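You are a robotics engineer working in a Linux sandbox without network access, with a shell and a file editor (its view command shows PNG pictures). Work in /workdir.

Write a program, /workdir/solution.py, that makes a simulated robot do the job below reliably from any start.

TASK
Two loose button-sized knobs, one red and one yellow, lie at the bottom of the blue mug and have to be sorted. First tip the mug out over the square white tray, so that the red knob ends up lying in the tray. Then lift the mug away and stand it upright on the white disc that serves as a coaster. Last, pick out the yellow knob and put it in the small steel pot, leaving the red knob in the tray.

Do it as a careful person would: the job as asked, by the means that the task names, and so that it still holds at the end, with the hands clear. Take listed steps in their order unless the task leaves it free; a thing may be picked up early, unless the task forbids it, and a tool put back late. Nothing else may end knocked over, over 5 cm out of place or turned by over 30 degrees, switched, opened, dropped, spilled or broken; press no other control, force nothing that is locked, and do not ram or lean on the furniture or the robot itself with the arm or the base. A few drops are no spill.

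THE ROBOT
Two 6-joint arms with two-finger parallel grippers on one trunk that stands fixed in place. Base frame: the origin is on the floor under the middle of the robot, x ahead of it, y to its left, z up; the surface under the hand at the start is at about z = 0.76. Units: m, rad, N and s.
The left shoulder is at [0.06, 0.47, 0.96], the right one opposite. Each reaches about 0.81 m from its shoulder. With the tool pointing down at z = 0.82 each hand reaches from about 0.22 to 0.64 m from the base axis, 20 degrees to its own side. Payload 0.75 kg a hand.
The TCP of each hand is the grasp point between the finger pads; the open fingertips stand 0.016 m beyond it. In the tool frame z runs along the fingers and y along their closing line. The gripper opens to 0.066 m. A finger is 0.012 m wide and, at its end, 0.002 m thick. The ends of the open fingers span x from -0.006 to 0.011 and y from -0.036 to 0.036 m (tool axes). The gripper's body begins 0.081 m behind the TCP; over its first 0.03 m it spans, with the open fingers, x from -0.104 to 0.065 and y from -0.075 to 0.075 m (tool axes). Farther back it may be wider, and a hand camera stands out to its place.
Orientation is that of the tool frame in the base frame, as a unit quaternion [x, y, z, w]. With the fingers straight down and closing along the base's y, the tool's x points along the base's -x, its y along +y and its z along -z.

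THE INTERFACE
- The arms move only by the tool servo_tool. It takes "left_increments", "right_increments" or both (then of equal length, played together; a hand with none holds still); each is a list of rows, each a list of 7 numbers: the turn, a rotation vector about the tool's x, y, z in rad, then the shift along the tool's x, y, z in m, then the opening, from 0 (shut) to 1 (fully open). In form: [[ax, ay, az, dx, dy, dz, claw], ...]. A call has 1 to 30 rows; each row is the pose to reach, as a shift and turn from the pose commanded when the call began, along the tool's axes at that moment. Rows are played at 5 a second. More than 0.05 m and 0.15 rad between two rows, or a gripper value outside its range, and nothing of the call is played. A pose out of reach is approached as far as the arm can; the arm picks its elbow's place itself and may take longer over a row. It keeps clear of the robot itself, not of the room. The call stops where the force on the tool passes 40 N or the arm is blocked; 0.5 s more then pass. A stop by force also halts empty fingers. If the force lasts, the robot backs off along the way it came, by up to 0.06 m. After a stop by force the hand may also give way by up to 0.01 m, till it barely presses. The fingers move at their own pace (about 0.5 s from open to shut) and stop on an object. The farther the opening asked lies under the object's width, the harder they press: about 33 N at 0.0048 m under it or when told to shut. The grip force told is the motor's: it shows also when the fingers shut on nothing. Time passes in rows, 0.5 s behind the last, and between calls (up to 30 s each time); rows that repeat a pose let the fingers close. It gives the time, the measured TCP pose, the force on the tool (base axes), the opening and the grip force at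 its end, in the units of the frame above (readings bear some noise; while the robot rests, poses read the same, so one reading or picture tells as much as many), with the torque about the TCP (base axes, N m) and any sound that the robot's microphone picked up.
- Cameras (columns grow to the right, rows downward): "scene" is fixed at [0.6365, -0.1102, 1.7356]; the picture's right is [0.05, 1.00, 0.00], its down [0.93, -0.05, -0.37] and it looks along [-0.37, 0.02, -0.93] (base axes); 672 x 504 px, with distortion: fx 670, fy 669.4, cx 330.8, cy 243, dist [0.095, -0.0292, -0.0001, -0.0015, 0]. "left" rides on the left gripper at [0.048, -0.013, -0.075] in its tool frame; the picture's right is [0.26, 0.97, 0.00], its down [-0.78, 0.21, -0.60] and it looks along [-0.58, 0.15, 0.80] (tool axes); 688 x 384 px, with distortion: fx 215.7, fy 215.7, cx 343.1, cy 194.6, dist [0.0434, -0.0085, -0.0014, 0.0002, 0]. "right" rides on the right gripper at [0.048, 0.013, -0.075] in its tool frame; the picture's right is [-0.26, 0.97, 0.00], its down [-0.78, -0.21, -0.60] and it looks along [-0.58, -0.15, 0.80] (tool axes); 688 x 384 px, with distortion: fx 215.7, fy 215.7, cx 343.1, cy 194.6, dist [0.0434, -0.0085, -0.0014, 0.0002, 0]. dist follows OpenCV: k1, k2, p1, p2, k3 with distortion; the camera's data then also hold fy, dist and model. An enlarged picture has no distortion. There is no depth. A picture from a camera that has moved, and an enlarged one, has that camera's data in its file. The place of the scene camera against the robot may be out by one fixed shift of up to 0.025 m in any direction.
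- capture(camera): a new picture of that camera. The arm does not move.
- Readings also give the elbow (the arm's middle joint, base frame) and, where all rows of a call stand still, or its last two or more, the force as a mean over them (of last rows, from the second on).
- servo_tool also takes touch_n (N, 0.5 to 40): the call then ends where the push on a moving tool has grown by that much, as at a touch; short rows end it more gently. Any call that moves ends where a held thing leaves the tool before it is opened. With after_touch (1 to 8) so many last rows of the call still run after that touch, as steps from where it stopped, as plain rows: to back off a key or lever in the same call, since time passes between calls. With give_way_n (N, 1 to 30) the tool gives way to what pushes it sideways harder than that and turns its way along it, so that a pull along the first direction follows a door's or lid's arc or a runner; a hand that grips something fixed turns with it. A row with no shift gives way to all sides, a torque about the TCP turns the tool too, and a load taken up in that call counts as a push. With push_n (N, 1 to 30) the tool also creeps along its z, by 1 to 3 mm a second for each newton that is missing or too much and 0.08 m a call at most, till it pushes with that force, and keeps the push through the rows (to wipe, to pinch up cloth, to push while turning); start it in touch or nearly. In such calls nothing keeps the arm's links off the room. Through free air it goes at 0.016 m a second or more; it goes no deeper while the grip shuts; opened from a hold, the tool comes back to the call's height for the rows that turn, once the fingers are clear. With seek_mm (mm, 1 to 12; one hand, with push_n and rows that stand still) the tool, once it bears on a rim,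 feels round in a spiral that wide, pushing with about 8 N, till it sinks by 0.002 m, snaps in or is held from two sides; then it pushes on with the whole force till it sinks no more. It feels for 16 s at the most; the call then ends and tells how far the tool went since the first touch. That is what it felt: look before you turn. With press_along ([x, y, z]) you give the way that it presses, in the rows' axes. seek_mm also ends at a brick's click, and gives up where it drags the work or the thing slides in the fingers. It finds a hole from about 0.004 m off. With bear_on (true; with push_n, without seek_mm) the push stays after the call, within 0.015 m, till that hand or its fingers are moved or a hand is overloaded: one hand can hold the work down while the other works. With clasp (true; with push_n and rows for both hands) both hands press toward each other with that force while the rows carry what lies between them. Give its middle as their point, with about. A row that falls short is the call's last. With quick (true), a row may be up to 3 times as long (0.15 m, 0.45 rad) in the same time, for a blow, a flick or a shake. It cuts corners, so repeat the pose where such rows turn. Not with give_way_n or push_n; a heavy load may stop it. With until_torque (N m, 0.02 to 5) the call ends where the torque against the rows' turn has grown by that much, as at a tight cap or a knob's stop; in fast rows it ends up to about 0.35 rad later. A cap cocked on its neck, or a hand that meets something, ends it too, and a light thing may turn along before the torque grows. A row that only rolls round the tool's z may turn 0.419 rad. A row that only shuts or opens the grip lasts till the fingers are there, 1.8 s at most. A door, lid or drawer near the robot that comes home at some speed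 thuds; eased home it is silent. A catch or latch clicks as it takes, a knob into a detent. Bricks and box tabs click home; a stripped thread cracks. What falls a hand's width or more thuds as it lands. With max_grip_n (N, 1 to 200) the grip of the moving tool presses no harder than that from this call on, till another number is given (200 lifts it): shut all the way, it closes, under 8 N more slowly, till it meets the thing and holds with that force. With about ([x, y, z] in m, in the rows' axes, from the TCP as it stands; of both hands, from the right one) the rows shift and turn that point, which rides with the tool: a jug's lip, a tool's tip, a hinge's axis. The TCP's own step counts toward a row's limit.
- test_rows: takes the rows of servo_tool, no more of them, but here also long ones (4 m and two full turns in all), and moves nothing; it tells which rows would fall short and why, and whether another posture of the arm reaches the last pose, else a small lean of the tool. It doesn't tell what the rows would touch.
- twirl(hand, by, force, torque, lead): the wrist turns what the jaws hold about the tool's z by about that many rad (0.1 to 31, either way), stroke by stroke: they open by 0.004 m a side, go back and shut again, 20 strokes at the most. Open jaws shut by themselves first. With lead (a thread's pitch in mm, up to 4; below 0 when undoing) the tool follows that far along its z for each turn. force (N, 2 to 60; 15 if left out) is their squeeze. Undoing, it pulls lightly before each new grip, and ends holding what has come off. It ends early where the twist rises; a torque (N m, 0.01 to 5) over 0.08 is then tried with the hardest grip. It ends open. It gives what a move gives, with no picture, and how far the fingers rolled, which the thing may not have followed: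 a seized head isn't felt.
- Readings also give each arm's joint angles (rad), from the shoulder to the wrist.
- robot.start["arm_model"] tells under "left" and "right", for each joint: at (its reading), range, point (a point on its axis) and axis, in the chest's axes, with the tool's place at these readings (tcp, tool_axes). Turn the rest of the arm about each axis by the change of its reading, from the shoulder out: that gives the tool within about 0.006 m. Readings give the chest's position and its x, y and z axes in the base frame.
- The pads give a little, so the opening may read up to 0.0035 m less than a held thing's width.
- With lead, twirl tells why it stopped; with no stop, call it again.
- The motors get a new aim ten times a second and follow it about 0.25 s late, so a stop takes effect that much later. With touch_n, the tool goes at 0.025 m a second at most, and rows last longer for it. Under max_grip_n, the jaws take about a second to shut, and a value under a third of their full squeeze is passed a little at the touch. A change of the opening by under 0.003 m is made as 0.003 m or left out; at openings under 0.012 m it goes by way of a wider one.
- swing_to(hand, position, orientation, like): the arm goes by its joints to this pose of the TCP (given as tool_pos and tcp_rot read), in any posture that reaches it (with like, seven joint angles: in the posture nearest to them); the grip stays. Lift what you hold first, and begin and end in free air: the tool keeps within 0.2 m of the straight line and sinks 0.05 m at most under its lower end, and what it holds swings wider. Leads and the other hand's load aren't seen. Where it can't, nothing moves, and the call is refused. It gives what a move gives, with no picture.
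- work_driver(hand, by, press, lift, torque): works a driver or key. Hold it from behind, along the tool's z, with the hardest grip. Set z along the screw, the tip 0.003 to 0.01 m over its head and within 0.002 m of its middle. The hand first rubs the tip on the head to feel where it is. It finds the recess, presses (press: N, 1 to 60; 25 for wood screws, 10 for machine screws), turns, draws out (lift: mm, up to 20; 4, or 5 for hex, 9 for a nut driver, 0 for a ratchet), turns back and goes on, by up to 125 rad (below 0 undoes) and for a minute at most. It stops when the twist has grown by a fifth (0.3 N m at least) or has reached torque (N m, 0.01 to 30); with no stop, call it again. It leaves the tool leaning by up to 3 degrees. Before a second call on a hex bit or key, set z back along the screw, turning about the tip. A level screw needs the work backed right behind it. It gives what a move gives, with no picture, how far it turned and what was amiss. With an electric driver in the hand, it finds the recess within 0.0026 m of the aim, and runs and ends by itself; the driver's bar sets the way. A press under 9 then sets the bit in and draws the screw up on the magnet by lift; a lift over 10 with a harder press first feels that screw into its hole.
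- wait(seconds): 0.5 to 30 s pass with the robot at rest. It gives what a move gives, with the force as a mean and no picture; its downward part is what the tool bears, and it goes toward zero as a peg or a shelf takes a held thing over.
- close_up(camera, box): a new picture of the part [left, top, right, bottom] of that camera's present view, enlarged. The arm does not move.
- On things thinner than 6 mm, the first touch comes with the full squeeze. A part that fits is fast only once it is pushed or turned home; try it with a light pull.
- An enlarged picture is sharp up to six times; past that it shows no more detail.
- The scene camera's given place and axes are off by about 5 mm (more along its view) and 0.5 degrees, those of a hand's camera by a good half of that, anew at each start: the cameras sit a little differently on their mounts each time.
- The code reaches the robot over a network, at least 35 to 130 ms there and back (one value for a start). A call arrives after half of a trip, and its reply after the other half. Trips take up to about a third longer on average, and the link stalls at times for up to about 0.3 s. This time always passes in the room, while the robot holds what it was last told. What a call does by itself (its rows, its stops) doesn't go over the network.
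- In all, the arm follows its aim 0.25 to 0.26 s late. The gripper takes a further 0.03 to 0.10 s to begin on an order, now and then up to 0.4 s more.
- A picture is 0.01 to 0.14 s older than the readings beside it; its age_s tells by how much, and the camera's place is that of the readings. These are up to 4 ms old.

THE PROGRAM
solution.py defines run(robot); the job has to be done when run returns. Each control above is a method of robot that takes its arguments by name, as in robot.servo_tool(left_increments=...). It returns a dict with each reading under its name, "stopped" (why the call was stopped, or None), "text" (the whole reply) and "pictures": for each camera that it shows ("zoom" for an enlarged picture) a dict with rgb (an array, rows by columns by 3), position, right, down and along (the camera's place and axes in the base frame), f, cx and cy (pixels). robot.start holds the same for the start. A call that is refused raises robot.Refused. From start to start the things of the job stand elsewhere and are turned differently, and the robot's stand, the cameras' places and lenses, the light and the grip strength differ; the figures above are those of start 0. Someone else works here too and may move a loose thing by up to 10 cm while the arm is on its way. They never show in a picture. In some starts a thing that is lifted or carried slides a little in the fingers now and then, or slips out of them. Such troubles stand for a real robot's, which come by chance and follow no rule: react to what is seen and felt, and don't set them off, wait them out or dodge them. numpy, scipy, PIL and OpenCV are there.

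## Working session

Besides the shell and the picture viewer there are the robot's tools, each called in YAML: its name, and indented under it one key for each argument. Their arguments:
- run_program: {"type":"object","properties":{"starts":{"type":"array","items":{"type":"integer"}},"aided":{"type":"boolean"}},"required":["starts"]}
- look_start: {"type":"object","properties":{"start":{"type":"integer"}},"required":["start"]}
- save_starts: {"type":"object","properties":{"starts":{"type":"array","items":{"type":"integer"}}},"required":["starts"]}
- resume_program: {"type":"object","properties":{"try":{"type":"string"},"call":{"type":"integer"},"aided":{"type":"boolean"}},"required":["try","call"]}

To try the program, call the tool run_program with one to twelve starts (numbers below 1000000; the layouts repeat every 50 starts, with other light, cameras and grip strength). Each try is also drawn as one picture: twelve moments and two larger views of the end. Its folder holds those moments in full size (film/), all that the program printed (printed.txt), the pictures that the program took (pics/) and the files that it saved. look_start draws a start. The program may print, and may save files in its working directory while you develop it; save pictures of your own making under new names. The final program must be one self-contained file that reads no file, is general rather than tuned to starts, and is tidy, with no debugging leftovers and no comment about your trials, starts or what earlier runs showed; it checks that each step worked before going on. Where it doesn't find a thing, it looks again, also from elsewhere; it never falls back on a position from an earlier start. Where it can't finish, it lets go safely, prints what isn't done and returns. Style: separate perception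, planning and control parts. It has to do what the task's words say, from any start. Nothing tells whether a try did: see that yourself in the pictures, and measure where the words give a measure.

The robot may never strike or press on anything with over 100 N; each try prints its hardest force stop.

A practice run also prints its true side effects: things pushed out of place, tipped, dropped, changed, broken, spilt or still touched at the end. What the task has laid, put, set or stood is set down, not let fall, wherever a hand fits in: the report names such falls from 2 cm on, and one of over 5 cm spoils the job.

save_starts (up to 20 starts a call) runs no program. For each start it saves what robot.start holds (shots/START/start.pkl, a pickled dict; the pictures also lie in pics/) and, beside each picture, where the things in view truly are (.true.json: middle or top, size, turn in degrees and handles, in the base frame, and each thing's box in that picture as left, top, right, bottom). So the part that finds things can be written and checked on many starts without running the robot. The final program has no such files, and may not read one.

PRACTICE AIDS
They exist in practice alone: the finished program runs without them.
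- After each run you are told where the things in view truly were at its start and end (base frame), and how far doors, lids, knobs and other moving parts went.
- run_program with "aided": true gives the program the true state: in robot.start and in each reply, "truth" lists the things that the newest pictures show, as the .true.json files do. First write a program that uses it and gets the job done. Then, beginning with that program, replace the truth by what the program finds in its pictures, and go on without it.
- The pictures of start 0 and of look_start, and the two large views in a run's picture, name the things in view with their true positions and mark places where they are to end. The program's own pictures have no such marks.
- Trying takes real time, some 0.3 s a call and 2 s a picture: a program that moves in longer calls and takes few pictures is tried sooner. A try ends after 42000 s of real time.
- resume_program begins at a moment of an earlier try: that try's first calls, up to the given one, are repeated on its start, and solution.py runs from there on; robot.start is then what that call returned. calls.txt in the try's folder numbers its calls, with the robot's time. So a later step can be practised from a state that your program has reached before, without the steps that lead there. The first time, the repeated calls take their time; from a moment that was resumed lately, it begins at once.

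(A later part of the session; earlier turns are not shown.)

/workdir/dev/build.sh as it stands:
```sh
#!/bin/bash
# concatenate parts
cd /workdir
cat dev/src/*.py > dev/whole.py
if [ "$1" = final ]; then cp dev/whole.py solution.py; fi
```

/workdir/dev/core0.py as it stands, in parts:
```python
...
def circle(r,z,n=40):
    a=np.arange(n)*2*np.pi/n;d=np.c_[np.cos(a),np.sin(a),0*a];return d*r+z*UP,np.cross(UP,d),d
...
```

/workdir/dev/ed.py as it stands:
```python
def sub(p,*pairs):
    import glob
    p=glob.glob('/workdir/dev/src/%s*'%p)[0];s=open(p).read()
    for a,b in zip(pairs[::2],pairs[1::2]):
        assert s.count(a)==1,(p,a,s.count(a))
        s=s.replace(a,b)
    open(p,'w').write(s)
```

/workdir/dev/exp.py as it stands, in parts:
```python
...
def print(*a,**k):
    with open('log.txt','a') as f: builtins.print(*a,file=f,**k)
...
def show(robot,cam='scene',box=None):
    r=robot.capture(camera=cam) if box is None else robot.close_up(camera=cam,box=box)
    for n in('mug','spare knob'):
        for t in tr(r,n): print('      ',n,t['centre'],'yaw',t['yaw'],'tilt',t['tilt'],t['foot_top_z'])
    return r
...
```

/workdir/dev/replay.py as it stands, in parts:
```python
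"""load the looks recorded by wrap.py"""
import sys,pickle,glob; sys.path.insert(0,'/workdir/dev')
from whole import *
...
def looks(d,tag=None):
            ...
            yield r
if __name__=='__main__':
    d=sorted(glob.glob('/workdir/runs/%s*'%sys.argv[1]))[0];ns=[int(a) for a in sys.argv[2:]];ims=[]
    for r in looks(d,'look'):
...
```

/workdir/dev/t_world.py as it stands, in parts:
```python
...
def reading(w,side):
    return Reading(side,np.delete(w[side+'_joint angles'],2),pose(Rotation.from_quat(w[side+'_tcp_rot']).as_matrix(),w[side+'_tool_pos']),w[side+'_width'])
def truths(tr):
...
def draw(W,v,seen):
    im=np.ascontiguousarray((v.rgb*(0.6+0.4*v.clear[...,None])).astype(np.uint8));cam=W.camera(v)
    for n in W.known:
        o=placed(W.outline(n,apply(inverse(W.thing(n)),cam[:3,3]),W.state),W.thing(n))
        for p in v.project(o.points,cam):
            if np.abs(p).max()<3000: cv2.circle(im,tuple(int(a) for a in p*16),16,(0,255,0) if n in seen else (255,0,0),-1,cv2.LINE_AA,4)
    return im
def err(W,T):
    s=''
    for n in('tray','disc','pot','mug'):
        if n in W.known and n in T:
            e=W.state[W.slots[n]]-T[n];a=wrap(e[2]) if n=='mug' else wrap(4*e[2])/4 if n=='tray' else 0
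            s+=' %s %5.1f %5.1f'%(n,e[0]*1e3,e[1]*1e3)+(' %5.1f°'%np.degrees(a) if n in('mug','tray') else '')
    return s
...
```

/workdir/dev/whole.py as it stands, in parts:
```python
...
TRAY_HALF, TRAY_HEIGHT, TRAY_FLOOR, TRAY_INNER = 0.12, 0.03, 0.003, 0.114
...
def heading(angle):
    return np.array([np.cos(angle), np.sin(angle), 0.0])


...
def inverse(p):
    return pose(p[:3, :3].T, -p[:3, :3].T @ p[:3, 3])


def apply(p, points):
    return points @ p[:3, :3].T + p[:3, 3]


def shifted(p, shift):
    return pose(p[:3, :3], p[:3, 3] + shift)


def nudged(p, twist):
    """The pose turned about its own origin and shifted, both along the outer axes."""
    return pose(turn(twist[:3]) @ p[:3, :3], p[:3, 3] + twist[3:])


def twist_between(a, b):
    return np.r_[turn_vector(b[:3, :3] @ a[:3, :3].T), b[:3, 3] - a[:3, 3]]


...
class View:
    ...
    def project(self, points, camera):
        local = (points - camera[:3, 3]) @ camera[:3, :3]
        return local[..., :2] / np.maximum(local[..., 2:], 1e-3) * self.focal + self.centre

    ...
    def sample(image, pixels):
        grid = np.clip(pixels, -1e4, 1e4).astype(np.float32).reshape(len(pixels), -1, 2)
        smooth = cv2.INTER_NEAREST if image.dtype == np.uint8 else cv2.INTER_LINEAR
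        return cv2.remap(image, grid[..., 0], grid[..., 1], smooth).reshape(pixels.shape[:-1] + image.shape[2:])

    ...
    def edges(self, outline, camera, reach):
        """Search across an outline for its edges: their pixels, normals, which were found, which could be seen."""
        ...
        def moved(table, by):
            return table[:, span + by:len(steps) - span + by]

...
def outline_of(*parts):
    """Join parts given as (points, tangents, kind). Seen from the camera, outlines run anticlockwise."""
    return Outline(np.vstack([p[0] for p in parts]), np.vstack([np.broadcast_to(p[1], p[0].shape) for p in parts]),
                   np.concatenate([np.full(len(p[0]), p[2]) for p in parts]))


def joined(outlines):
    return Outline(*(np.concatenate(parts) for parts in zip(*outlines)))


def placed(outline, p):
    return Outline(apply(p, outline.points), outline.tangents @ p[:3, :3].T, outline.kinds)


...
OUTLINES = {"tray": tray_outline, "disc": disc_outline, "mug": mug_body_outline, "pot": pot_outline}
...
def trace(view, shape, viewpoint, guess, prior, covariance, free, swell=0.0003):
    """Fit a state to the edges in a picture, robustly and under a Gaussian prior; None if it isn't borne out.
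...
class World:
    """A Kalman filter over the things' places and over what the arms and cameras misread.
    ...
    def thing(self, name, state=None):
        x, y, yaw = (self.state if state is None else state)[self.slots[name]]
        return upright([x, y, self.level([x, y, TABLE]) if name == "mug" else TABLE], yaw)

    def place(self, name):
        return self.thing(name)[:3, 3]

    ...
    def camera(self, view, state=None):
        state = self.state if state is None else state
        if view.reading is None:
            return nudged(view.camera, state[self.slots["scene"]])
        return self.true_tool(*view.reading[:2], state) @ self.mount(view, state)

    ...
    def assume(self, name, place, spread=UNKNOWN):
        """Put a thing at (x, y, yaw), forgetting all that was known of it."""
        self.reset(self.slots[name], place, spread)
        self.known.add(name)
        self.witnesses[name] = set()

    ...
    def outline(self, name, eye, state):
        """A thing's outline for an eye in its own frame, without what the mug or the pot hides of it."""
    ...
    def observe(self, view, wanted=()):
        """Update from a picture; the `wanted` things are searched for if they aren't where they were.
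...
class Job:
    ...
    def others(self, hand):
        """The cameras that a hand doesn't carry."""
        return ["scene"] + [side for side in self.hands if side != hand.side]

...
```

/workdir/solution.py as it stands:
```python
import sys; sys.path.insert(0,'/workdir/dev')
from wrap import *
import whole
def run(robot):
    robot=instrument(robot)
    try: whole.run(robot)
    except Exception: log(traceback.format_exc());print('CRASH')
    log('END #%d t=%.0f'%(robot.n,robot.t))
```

View /tmp/m.png

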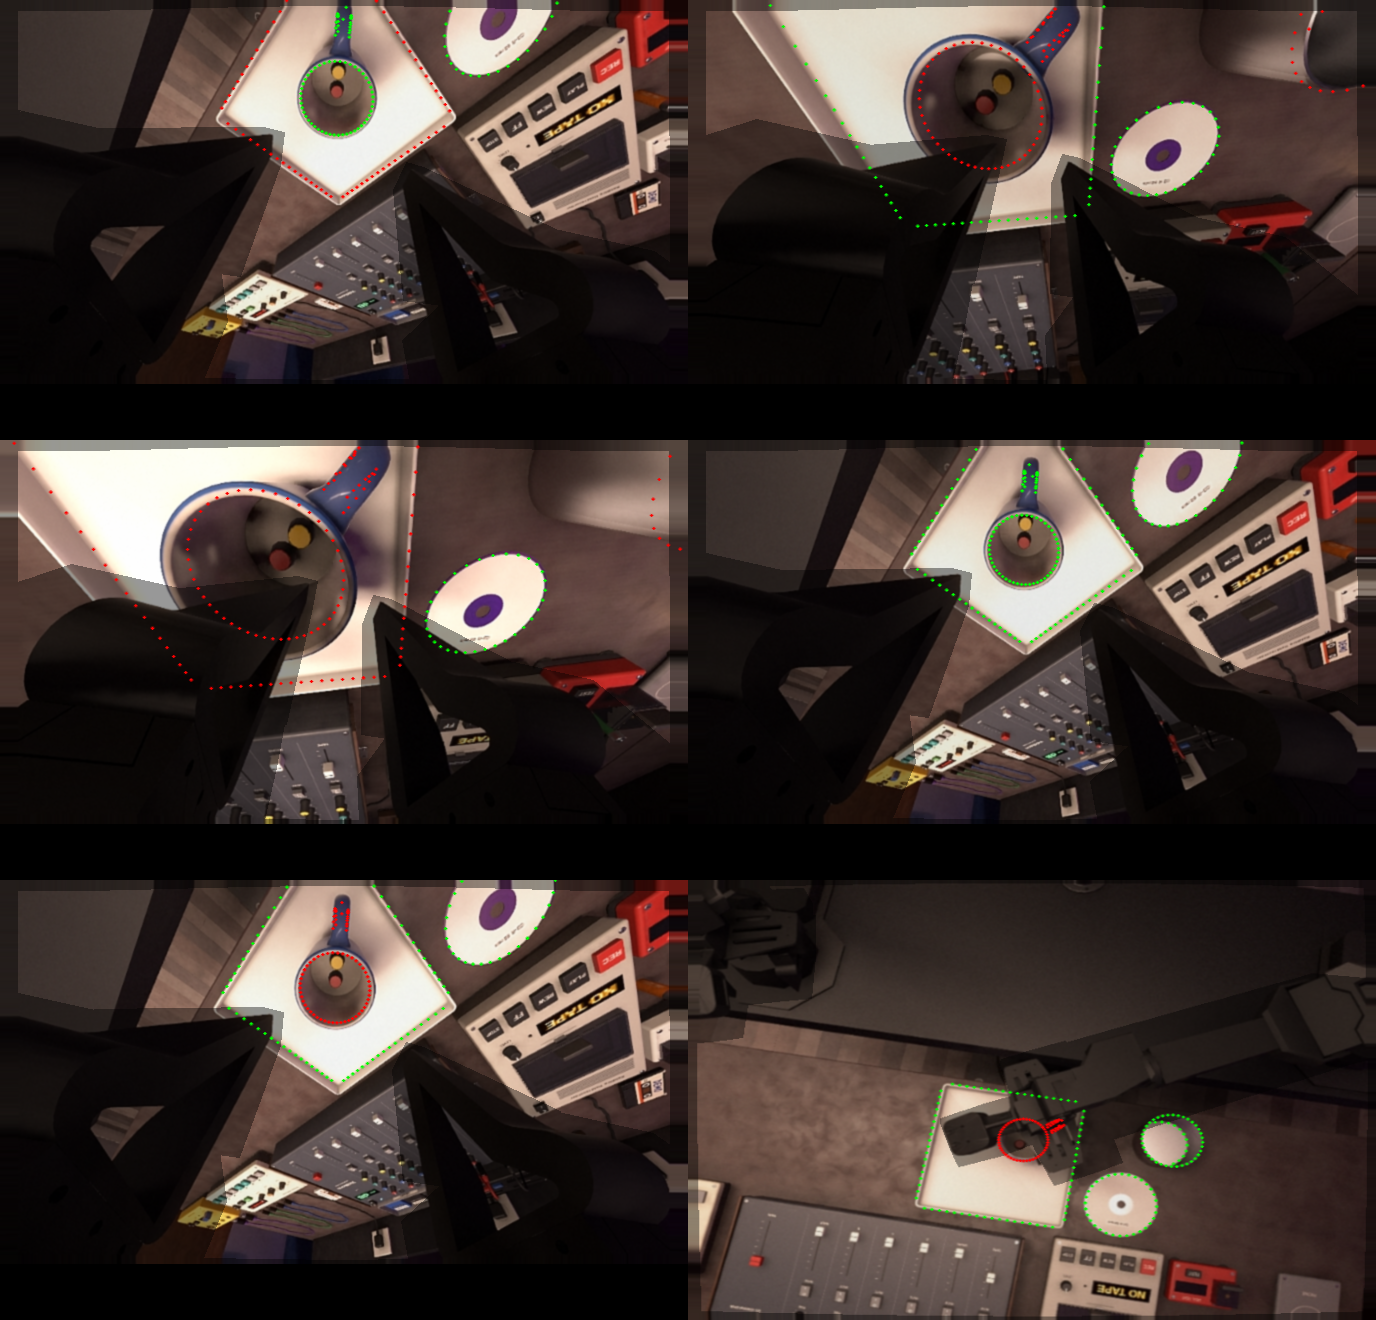

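```bash
cd /workdir && cat > dev/t_truecam.py <<'E'
"""camera pose from the true places of the things vs the filter's before/after"""
import sys; sys.path.insert(0,'/workdir/dev')
from replay import *
def true_cam(v,W,T,names):
    """multi-start fit of a 6-dof camera to outlines at their true places"""
    cam0=W.camera(v);off=np.mean([W.place(n)[:2]-T[n][:2] for n in names if n in W.known],axis=0)
    cam0=shifted(cam0,-np.r_[off,0]);Wt=copy.deepcopy(W)
    for n in names: Wt.assume(n,T[n])
    def shape(eye): return joined(placed(Wt.outline(n,apply(inverse(Wt.thing(n)),eye),Wt.state),Wt.thing(n)) for n in names)
    best=None
    for dz in(-.02,-.01,0,.01,.02):
        g=np.r_[0,0,0,dz*cam0[:3,2]];r=trace(v,shape,lambda t:nudged(cam0,t),g,np.zeros(6),np.diag([.05]*3+[.03]*3)**2,range(6))
        if r:
            cam=nudged(cam0,r[0]);o=shape(cam[:3,3]);px,n,f,vis=v.edges(o,cam,3);e=np.abs(((v.project(o.points,cam)-px)*n).sum(1))
            sc=(f&(e<1.2)).sum()
            if best is None or sc>best[0]: best=(sc,vis.sum(),cam,off)
    return best
if __name__=='__main__':
  d=sorted(glob.glob('/workdir/runs/%s*'%sys.argv[1]))[0];T={}
  for r in looks(d,'look'):
    T.update(truths(r['truth'] or []));v,W=r['v'],r['W']
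    if r['n']>int(sys.argv[2]): break
    if v.reading is None or not W.known: continue
    before=W.camera(v);ob=np.mean([W.place(n)[:2]-T[n][:2] for n in W.known],axis=0)
    seen=W.observe(v,r['wanted']);b=true_cam(v,W,T,list(W.known))
    if b is None: print(r['n'],v.reading.side,None);continue
    f=lambda c,off:'%s %s°'%(((c[:3,3]-b[2][:3,3]-np.r_[off,0])*1e3).round().astype(int),np.degrees(twist_between(b[2],c)[:3]).round(1))
    print(r['n'],v.reading.side[0],'%d/%d'%b[:2],'read',f(v.camera,np.zeros(2)),'| before',f(before,ob),'| after',f(W.camera(v),b[3]),'| off',(b[3]*1e3).round(),''.join(s[0] for s in sorted(seen)))
E
python dev/t_truecam.py 021_start1 60
```

```text
4 r 141/156 read [-5 -5  1] [3.1 2.3 3.3]° | before [-16  -8   1] [3.2 2.4 3.6]° | after [-2  2 -1] [-0.1  0.  -0.1]° | off [  5. -10.] dhmt
5 left None
7 r 154/165 read [-1 -7  6] [2.9 3.4 2.5]° | before [3 2 4] [-0.3 -0.6  0.1]° | after [ 3  0 -1] [ 0.   0.2 -0. ]° | off [  4. -17.] dhmt
9 left None
13 r 62/74 read [ 3 -6  2] [5.4 1.7 1.9]° | before [ 0 -4 -3] [0.6 0.4 0.5]° | after [ 1 -2 -1] [0.5 0.4 0.4]° | off [  5. -18.] hm
17 r 40/52 read [ 3 -4  2] [4.6 1.1 0.2]° | before [-1 -1  0] [0.4 0.5 0.4]° | after [-1 -1  0] [0.2 0.4 0.5]° | off [  5. -18.] hm
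19 r 34/45 read [ 1 -2  2] [ 4.4  0.9 -2.4]° | before [-3  2  0] [ 0.2  0.3 -1.6]° | after [-3  2  0] [-0.1  0.  -1.6]° | off [  5. -18.] hm
40 l 131/143 read [ 1  1 -2] [ 0.5 -0.2  1.1]° | before [-5 24 14] [-3.5  0.2  0.6]° | after [-2 21  2] [-3.7 -0.4 -0. ]° | off [  9. -18.] dhm
44 l 86/112 read [ 4  1 -1] [ 0.8 -0.1  0.5]° | before [ 1 21  6] [-3.8 -0.5  0.1]° | after [-1 11 14] [-3.9 -0.2  0.3]° | off [  5. -14.] dt
46 left None
50 l 131/145 read [ 1  1 -2] [ 0.6 -0.2  1.1]° | before [-5 14 11] [-3.1 -0.2  0.5]° | after [-3 13  7] [-2.6 -0.3  0.4]° | off [  4. -13.] dhm
52 l 92/107 read [ 2  1 -1] [ 0.5 -0.6  0.9]° | before [-2 11  9] [-2.8 -0.7  0.7]° | after [ 0  9 14] [-3.4 -0.4  1.3]° | off [  3. -11.] dt
54 left None
58 l 129/143 read [ 2  1 -2] [ 0.6 -0.2  1.1]° | before [-2 12 12] [-3.   0.1  1. ]° | after [-3 14 12] [-3.  -0.4  0.8]° | off [  3. -12.] dhmt
60 l 83/106 read [ 2  1 -1] [ 0.5 -0.6  1. ]° | before [-1 11 15] [-3.3 -0.7  1.2]° | after [ 0  8 15] [-3.5 -0.6  1.3]° | off [  3. -11.] dt
```

```bash
cd /workdir && python dev/replay.py 021_start1 3 5 9 10
```

```text
3 scene ['disc', 'handle', 'mug', 'pot', 'tray']  tray  11.2   2.7  -0.3° disc  12.5   2.2 pot  12.6   3.7 mug   9.6   3.7   0.6°
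5 left ['disc', 'pot', 'tray']  tray   6.4 -25.3   0.7° disc   4.5 -22.9 pot   3.3 -20.2 mug   5.0 -21.5   1.0°
9 left ['disc', 'tray']  tray   7.8 -18.3   0.4° disc   9.2 -16.0 pot   6.2 -13.9 mug   7.2 -15.5   0.4°
10 scene ['disc', 'handle', 'mug', 'pot', 'tray']  tray   7.2 -17.4  -0.0° disc   7.8 -17.3 pot   7.0 -16.3 mug   6.6 -16.3   0.6°
```

View /tmp/m.png

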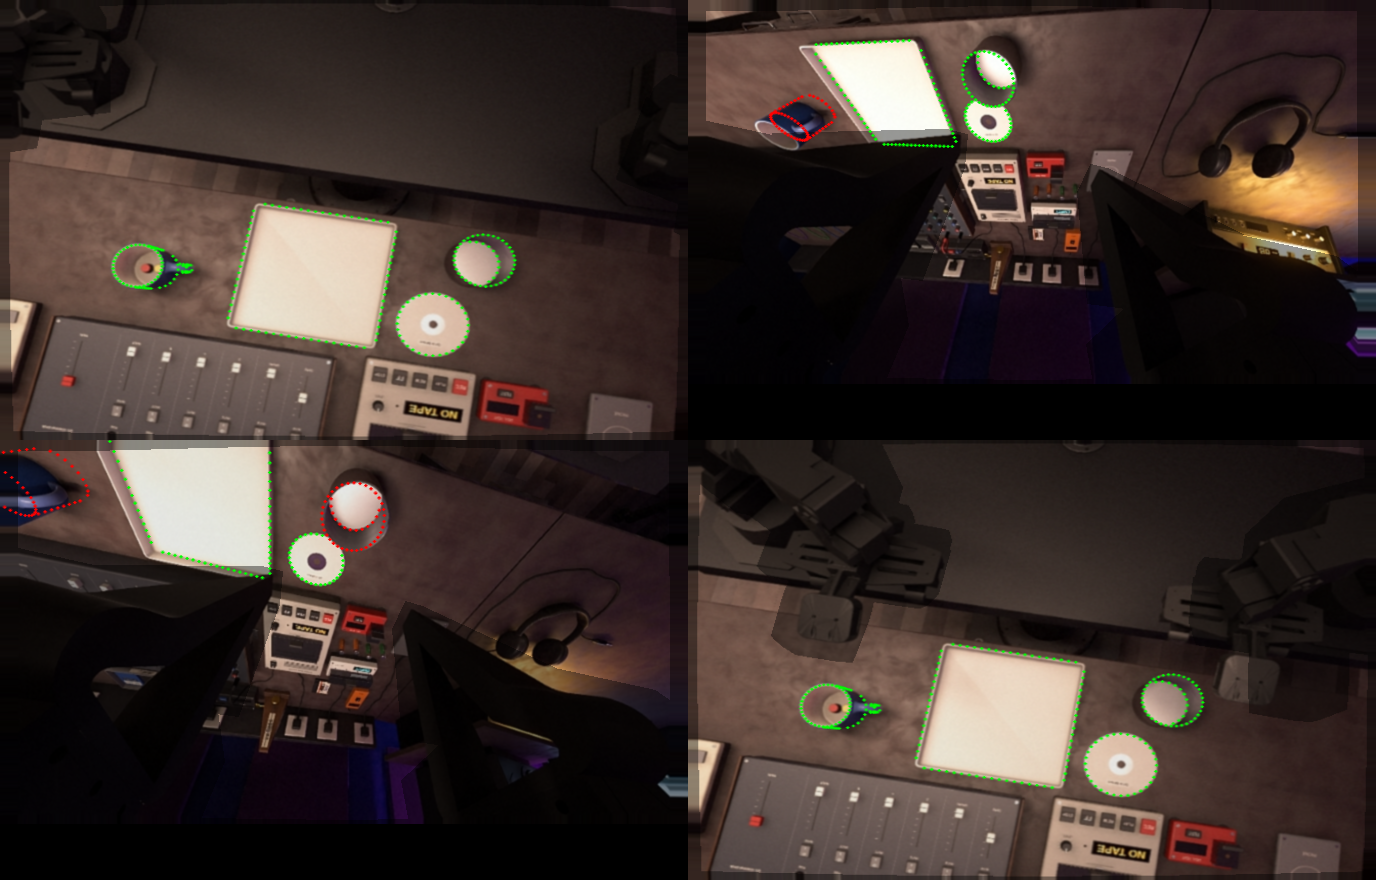

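```bash
cd /workdir && cat > /tmp/prof.py <<'E'
import sys; sys.path.insert(0,'/workdir/dev')
from replay import *
ims=[]
for d in sorted(glob.glob('/workdir/runs/02[01]*')):
    row=[]
    for r in looks(d,'look'):
        if r['n']>9: break
        if r['n'] not in(4,5,9): continue
        W,v=r['W'],r['v'];W.observe(v,r['wanted']);cam=W.camera(v);t=W.thing('tray');eye=apply(inverse(t),cam[:3,3])
        k=np.argmin([heading(k*np.pi/2)@eye for k in range(4)]);dd=heading(k*np.pi/2)
        a,b=np.meshgrid(np.linspace(0.04,0.17,130),np.linspace(-.13,.13,60))
        P=apply(t,a[...,None]*dd+b[...,None]*np.cross(Z,dd)+0.028*Z)
        im=v.sample(v.rgb,v.project(P,cam)).astype(np.uint8).copy();im[:4,80]=im[-4:,80]=(0,255,0)
        row.append(cv2.copyMakeBorder(im,1,1,1,1,0))
    im=np.hstack(row);cv2.putText(im,d.split('start')[-1],(2,14),0,.5,(255,0,0),1);ims.append(im)
cv2.imwrite('/tmp/m.png',cv2.resize(np.hstack([np.vstack(ims[:10]),np.vstack(ims[10:20])]),None,fx=1.6,fy=1.6)[...,::-1])
E
python /tmp/prof.py
```

```text
(no output)
```

View /tmp/m.png

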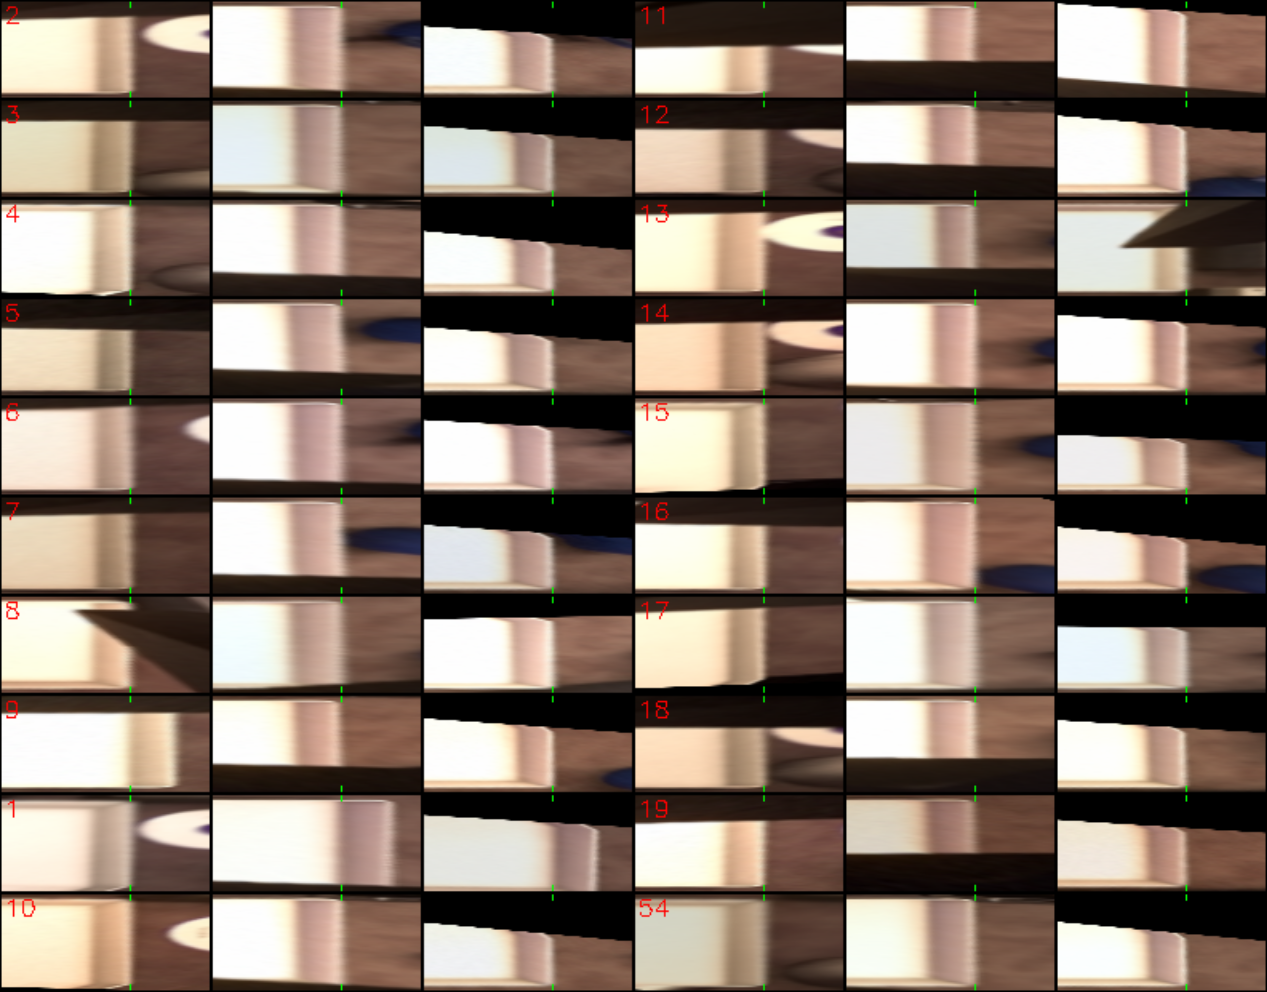

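```bash
cd /workdir && cat > dev/t_seq.py <<'E'
"""replay all looks of runs through a fresh filter"""
import os;os.environ['OMP_NUM_THREADS']=os.environ['OPENBLAS_NUM_THREADS']='1'
import sys; sys.path.insert(0,'/workdir/dev')
from replay import *
cv2.setNumThreads(1)
from multiprocessing import Pool
def one(d):
    W=World();c=Counter();jumps=[];miss=[];T={}
    for r in looks(d,'look'):
        if r['n']>int(os.environ.get('UPTO',100)): break
        R,v=r['W'],r['v'];T.update(truths(r['truth'] or []))
        if 'mug' not in R.known and r['n']>12: W.known.discard('mug')
        elif 'mug' in R.known and r['n']>12 and ('mug' not in W.known):
            s=R.slots['mug'];W.assume('mug',R.state[s]+np.r_[(W.place('tray')-R.place('tray'))[:2],0],np.sqrt(np.diag(R.covariance)[s]))
        before=W.camera(v);seen=W.observe(v,[n for n in r['wanted'] if r['n']>12 or len(W.witnesses[n])<2]+[n for n in OUTLINES if n not in W.known and r['n']<12]);c.update(seen)
        cam=W.camera(v)
        for n in W.known-seen:
            o=placed(W.outline(n,apply(inverse(W.thing(n)),cam[:3,3]),W.state),W.thing(n))
            if len(o.points)>20 and v.sample(v.clear,v.project(o.points,cam)[:,None]).mean()>.7: miss.append('%s%d%s'%((v.reading.side if v.reading else 's')[0],r['n'],n[0]))
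        if v.reading and r['n']>10: jumps.append(np.linalg.norm((cam-before)[:3,3])*1e3)
    return d.split('/')[-1],c,miss,jumps,err(W,{'tray':T['tray']})
if __name__=='__main__':
    ds=sorted(sum([glob.glob('/workdir/runs/%s*'%a) for a in sys.argv[1:]],[]));tot=Counter();nm=0;J=[]
    for d,c,miss,j,e in Pool(2).imap(one,ds):
        tot+=c;nm+=len(miss);J+=j;print(d,e,'jump max %.0f'%max(j),' '.join(miss))
    print(dict(tot),'missed',nm,'jump rms %.2f'%np.sqrt(np.mean(np.square(J))))
E
time python dev/t_seq.py 020 021
```

```text
020_start2  tray   2.2  -3.6  -0.3° jump max 3 s80m s85m s99m
020_start3  tray   5.3  -2.1  -0.2° jump max 4 
020_start4  tray   6.5  -3.8  -0.0° jump max 4 s89p
020_start5  tray  -5.5  -0.8   0.4° jump max 4 
020_start6  tray   3.4  -2.7  -0.6° jump max 6 
020_start7  tray   4.1   2.4   0.3° jump max 5 
020_start8  tray   6.4  -1.0   0.5° jump max 7 
020_start9  tray  -5.8   8.3  -0.4° jump max 11 r4p r7d r13m r17d
021_start1  tray   4.7 -13.6  -0.2° jump max 15 l5m l9p l40t l44m l46m l50t l52m l60m l66m l70m l74m l78m l78t l82m l82p l82t s83m l86m s87m
021_start10  tray   0.8  -2.0  -0.2° jump max 3 l83m
021_start11  tray   1.7   1.6  -0.1° jump max 5 s96d s97d
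021_start12  tray   1.1  -0.6   0.2° jump max 2 
021_start13  tray   2.4  -2.0  -0.2° jump max 8 l71m
021_start14  tray  -5.0   1.9  -0.4° jump max 5 l56m s57m r58m l60m s61m r62m l64m r66m l68m s69m r70m l72m s73m r74m l76m s77m r78m
021_start15  tray   1.3   0.7  -0.7° jump max 4 
021_start16  tray  -1.7   1.8  -0.2° jump max 4 s81m s86m
021_start17  tray  -1.5   0.1   0.4° jump max 6 
021_start18  tray  -7.2  -1.0  -0.1° jump max 3 l40m
021_start19  tray  -7.3   0.4  -0.2° jump max 3 l47m
021_start54  tray   8.3   0.4  -0.2° jump max 9 
{'handle': 287, 'tray': 512, 'disc': 333, 'pot': 286, 'mug': 335} missed 52 jump rms 2.52
real	1m26.044s
user	2m39.892s
sys	0m3.575s
```

```bash
cd /workdir && python - <<'E'
import sys; sys.path.insert(0,'dev')
from ed import sub
sub('b_','''# Kinds of edge: three named after what lies on the inner side, a thin bright rim, and a
# glinting rim, which shows as a bright line in places and as a step of either sense in others.
LIGHT, BLUE, DARK, RIM, GLINT = range(5)
''','''# Kinds of edge. Three are named after what lies on their inner side. RIM is a thin bright line, and
# GLINT such a line in places and a step of either sense in others. The tray's wall shows two steps
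# from light to dark: a soft one at its FOOT, and a sharp but often weaker one at its TOP.
LIGHT, BLUE, DARK, RIM, GLINT, FOOT, TOP = range(7)
''',
'''        self.channels = {LIGHT: light, BLUE: blue, DARK: -logarithm[..., 2] / 4, RIM: logarithm[..., 0] / 2, GLINT: light / np.sqrt(around)}
''','''        self.channels = {LIGHT: light, FOOT: light, TOP: light, BLUE: blue, GLINT: light / np.sqrt(around),
                         DARK: -logarithm[..., 2] / 4, RIM: logarithm[..., 0] / 2}
''',
'''        # A white thing's border leads from bright to dark, unlike the shadings within it.
        contrast = moved(profile, -2) / (np.abs(np.minimum(moved(profile, 2), moved(profile, 4))) + 0.08)
        offsets = steps[span:-span]
        chosen = (strength * np.where(kinds == LIGHT, contrast, 1) * np.exp(-0.5 * (offsets / reach) ** 2)).argmax(axis=1)
''','''        # A white thing's border leads from bright to dark, unlike the shadings within it.
        contrast = moved(profile, -2) / (np.abs(np.minimum(moved(profile, 2), moved(profile, 4))) + 0.08)
        # The top of a wall that faces the camera has the foot at a known distance inside it.
        wall = ((pixels - self.project(wall_foot(outline.points, outline.tangents), camera)) * normals).sum(axis=1)[:, None]
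        within = self.sample(self.channels[FOOT], probes - (wall * normals)[:, None])
        paired = np.where(wall > 3, (moved(within, -4) - moved(within, 4)).clip(0) + 0.02, 1)
        offsets = steps[span:-span]
        weight = np.select([kinds == LIGHT, kinds == TOP], [contrast, contrast * paired], 1) * np.exp(-0.5 * (offsets / reach) ** 2)
        chosen = (strength * weight).argmax(axis=1)
''',
'''        visible = free[:, len(steps) // 2 - span - 2] & free[:, len(steps) // 2 + span + 2]
''','''        visible = free[:, len(steps) // 2 - span - 2] & free[:, len(steps) // 2 + span + 2] & (outline.kinds != FOOT)
''',
'''def tray_outline(eye):
    along, top = np.linspace(-0.104, 0.104, 18)[:, None], (TRAY_HEIGHT - 0.0017) * Z
    sides = [heading(k * np.pi / 2) for k in range(4)]
    return outline_of(*[((TRAY_HALF + 0.0005) * d + along * np.cross(Z, d) + top, np.cross(Z, d), LIGHT) for d in sides])
''','''def wall_foot(points, tangents):
    """Where the tray's floor begins under points of its rim."""
    return points + 0.007 * np.cross(Z, tangents) - 0.025 * Z


def tray_outline(eye):
    parts = []
    for outward in (X, Y, -X, -Y):
        tangent = np.cross(Z, outward)
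        top = (TRAY_HALF + 0.0005) * outward + np.linspace(-0.104, 0.104, 18)[:, None] * tangent + (TRAY_HEIGHT - 0.0017) * Z
        parts.append((top, tangent, TOP))
        if eye @ outward < TRAY_HALF - 0.2 * eye[2]:
            parts.append((wall_foot(top[1::2], tangent), tangent, FOOT))
    return outline_of(*parts)
''',
'''        if kind == LIGHT:
            score = np.log''','''        if kind in (LIGHT, FOOT, TOP):
            score = np.log''')
E
dev/build.sh; time python dev/t_seq.py 020 021
```

```text
020_start2  tray   2.2  -3.6  -0.3° jump max 3 s80m s85m s99m
020_start3  tray   5.1  -2.1  -0.2° jump max 4 
020_start4  tray   6.8  -4.0  -0.0° jump max 4 s89p
020_start5  tray  -5.6  -0.8   0.3° jump max 4 
020_start6  tray   3.4  -2.7  -0.6° jump max 6 
020_start7  tray   4.1   2.5   0.3° jump max 5 
020_start8  tray   6.5  -1.0   0.5° jump max 7 
020_start9  tray  -5.8   8.3  -0.4° jump max 11 r4p r7d r13m r17d
021_start1  tray   4.3  -4.9  -0.3° jump max 8 l44m l46m s83m s87m
021_start10  tray   1.1  -1.4  -0.2° jump max 3 l83m
021_start11  tray   1.7   1.8  -0.2° jump max 5 s96d s97d
021_start12  tray   1.1  -0.4   0.2° jump max 2 
021_start13  tray   2.4  -2.0  -0.2° jump max 8 l71m
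021_start14  tray  -5.2   2.0  -0.5° jump max 5 l56m s57m r58m l60m s61m r62m l64m r66m l68m s69m r70m l72m s73m r74m l76m s77m r78m
021_start15  tray   1.3   0.7  -0.7° jump max 4 
021_start16  tray  -1.7   2.0  -0.0° jump max 4 s81m s86m
021_start17  tray  -1.8   0.2   0.4° jump max 6 
021_start18  tray  -7.4  -0.9  -0.1° jump max 3 
021_start19  tray  -7.2   0.4  -0.2° jump max 3 l47m
021_start54  tray   8.5   0.4  -0.2° jump max 9 
{'disc': 332, 'mug': 347, 'tray': 520, 'handle': 297, 'pot': 292} missed 36 jump rms 2.28
real	1m27.689s
user	2m45.061s
sys	0m2.555s
```

```bash
cd /workdir && python - <<'E'
s=open('dev/t_seq.py').read()
s=s.replace("def one(d):\n","def one(d):\n    d,_,show=d.partition(':');show=[int(a) for a in show.split(',') if a];ims=[]\n")
s=s.replace("        R,v=r['W']","        if show and r['n']>max(show): break\n        R,v=r['W']")
s=s.replace("        cam=W.camera(v)\n","        cam=W.camera(v)\n        if r['n'] in show: ims.append(cv2.resize(draw(W,v,seen),(688,384)))\n")
s=s.replace("err(W,{'tray':T['tray']})","err(W,{'tray':T['tray']}),ims")
s=s.replace("ds=sorted(sum([glob.glob('/workdir/runs/%s*'%a) for a in sys.argv[1:]],[]));","ds=sum([['/workdir/runs/'+a] if ':' in a else sorted(glob.glob('/workdir/runs/%s*'%a)) for a in sys.argv[1:]],[]);I=[];")
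s=s.replace("j,e in Pool","j,e,ims in Pool").replace("tot+=c;","I+=ims;tot+=c;").replace("max(j)","max(j+[0])")
s+="""    if I:
        if len(I)%2: I.append(I[0]*0)
        cv2.imwrite('/tmp/m.png',np.vstack([np.hstack(I[i:i+2]) for i in range(0,len(I),2)])[...,::-1])
"""
open('dev/t_seq.py','w').write(s)
E
python dev/t_seq.py 020_start9:4,7 021_start1:5,44 021_start10:83 021_start13:71 021_start19:47 021_start16:81
```

```text
020_start9  tray  -5.2  16.3  -0.4° jump max 0 r4p r7d
021_start1  tray   5.3  -4.6  -0.5° jump max 8 l44m
021_start10  tray   1.6  -1.2  -0.2° jump max 3 l83m
021_start13  tray   2.1  -1.7  -0.3° jump max 8 l71m
021_start19  tray  -6.7   1.4  -0.0° jump max 3 l47m
021_start16  tray  -1.3   1.7  -0.0° jump max 4 s81m
{'tray': 79, 'disc': 57, 'pot': 40, 'mug': 64, 'handle': 53} missed 7 jump rms 2.71
```

View /tmp/m.png

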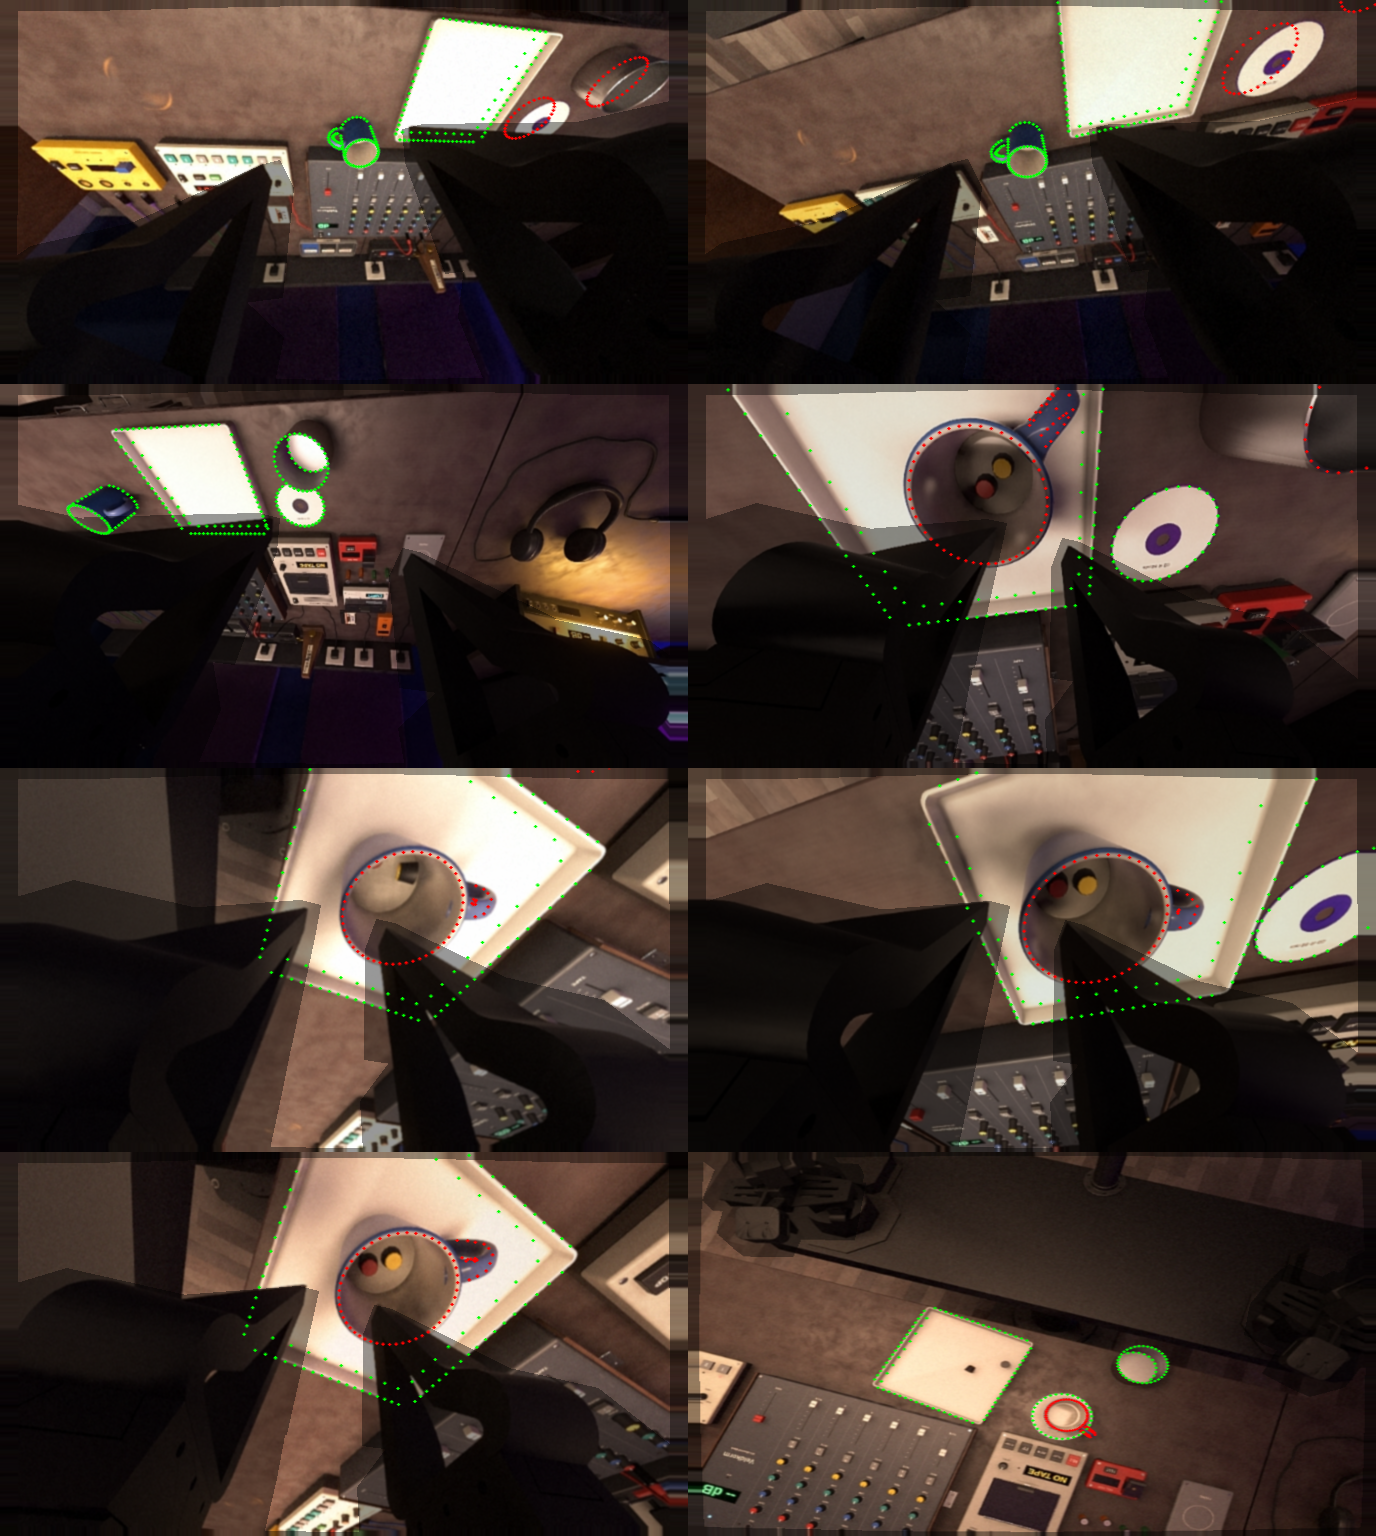

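```bash
cd /workdir && cat > /tmp/rim.py <<'E'
import sys; sys.path.insert(0,'/workdir/dev')
from replay import *
ims=[]
for d,n in (('021_start10',83),('021_start13',71),('021_start19',47),('021_start1',40),('021_start16',81),('020_start2',80)):
    for r in looks('/workdir/runs/'+d,'look'):
        if r['n']!=n: continue
        W,v=r['W'],r['v'];seen=W.observe(v);cam=W.camera(v)
        o=placed(W.outline('mug',apply(inverse(W.thing('mug')),cam[:3,3]),W.state),W.thing('mug'))
        sc=v.focal[0]/np.linalg.norm(o.points-cam[:3,3],axis=1).mean()
        px,nn,found,vis=v.edges(o,cam,round(max(7,.012*sc)*.6));print(d,seen,found.sum(),vis.sum(),'scale',sc)
        p0=v.project(o.points,cam);c0=p0[:48].mean(0).astype(int);R=int(.06*sc);S=470/(2*R)
        x0,y0=np.clip(c0[0]-R,0,v.size[0]-2*R),np.clip(c0[1]-R,0,v.size[1]-2*R)
        im=cv2.resize(v.rgb[y0:y0+2*R,x0:x0+2*R].astype(np.uint8),(470,470),interpolation=cv2.INTER_CUBIC)
        for a,b,f in zip(p0,px,found):
            cv2.circle(im,tuple(((a-[x0,y0]+.5)*S).astype(int)),1,(255,0,0),-1)
            if f: cv2.circle(im,tuple(((b-[x0,y0]+.5)*S).astype(int)),2,(0,255,0),-1)
        ims.append(im)
cv2.imwrite('/tmp/m.png',np.vstack([np.hstack(ims[:3]),np.hstack(ims[3:])])[...,::-1])
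E
python /tmp/rim.py
```

```text
021_start10 {'tray'} 48 48 scale 1352.775539836176
021_start13 {'tray', 'disc'} 45 45 scale 1594.268816738243
021_start19 {'tray'} 55 56 scale 1321.004274800947
021_start1 {'handle', 'disc', 'mug'} 68 69 scale 847.4125960713543
021_start16 {'pot', 'tray', 'disc'} 74 74 scale 521.0365639965215
020_start2 {'pot', 'tray', 'disc'} 72 73 scale 524.58247036523
```

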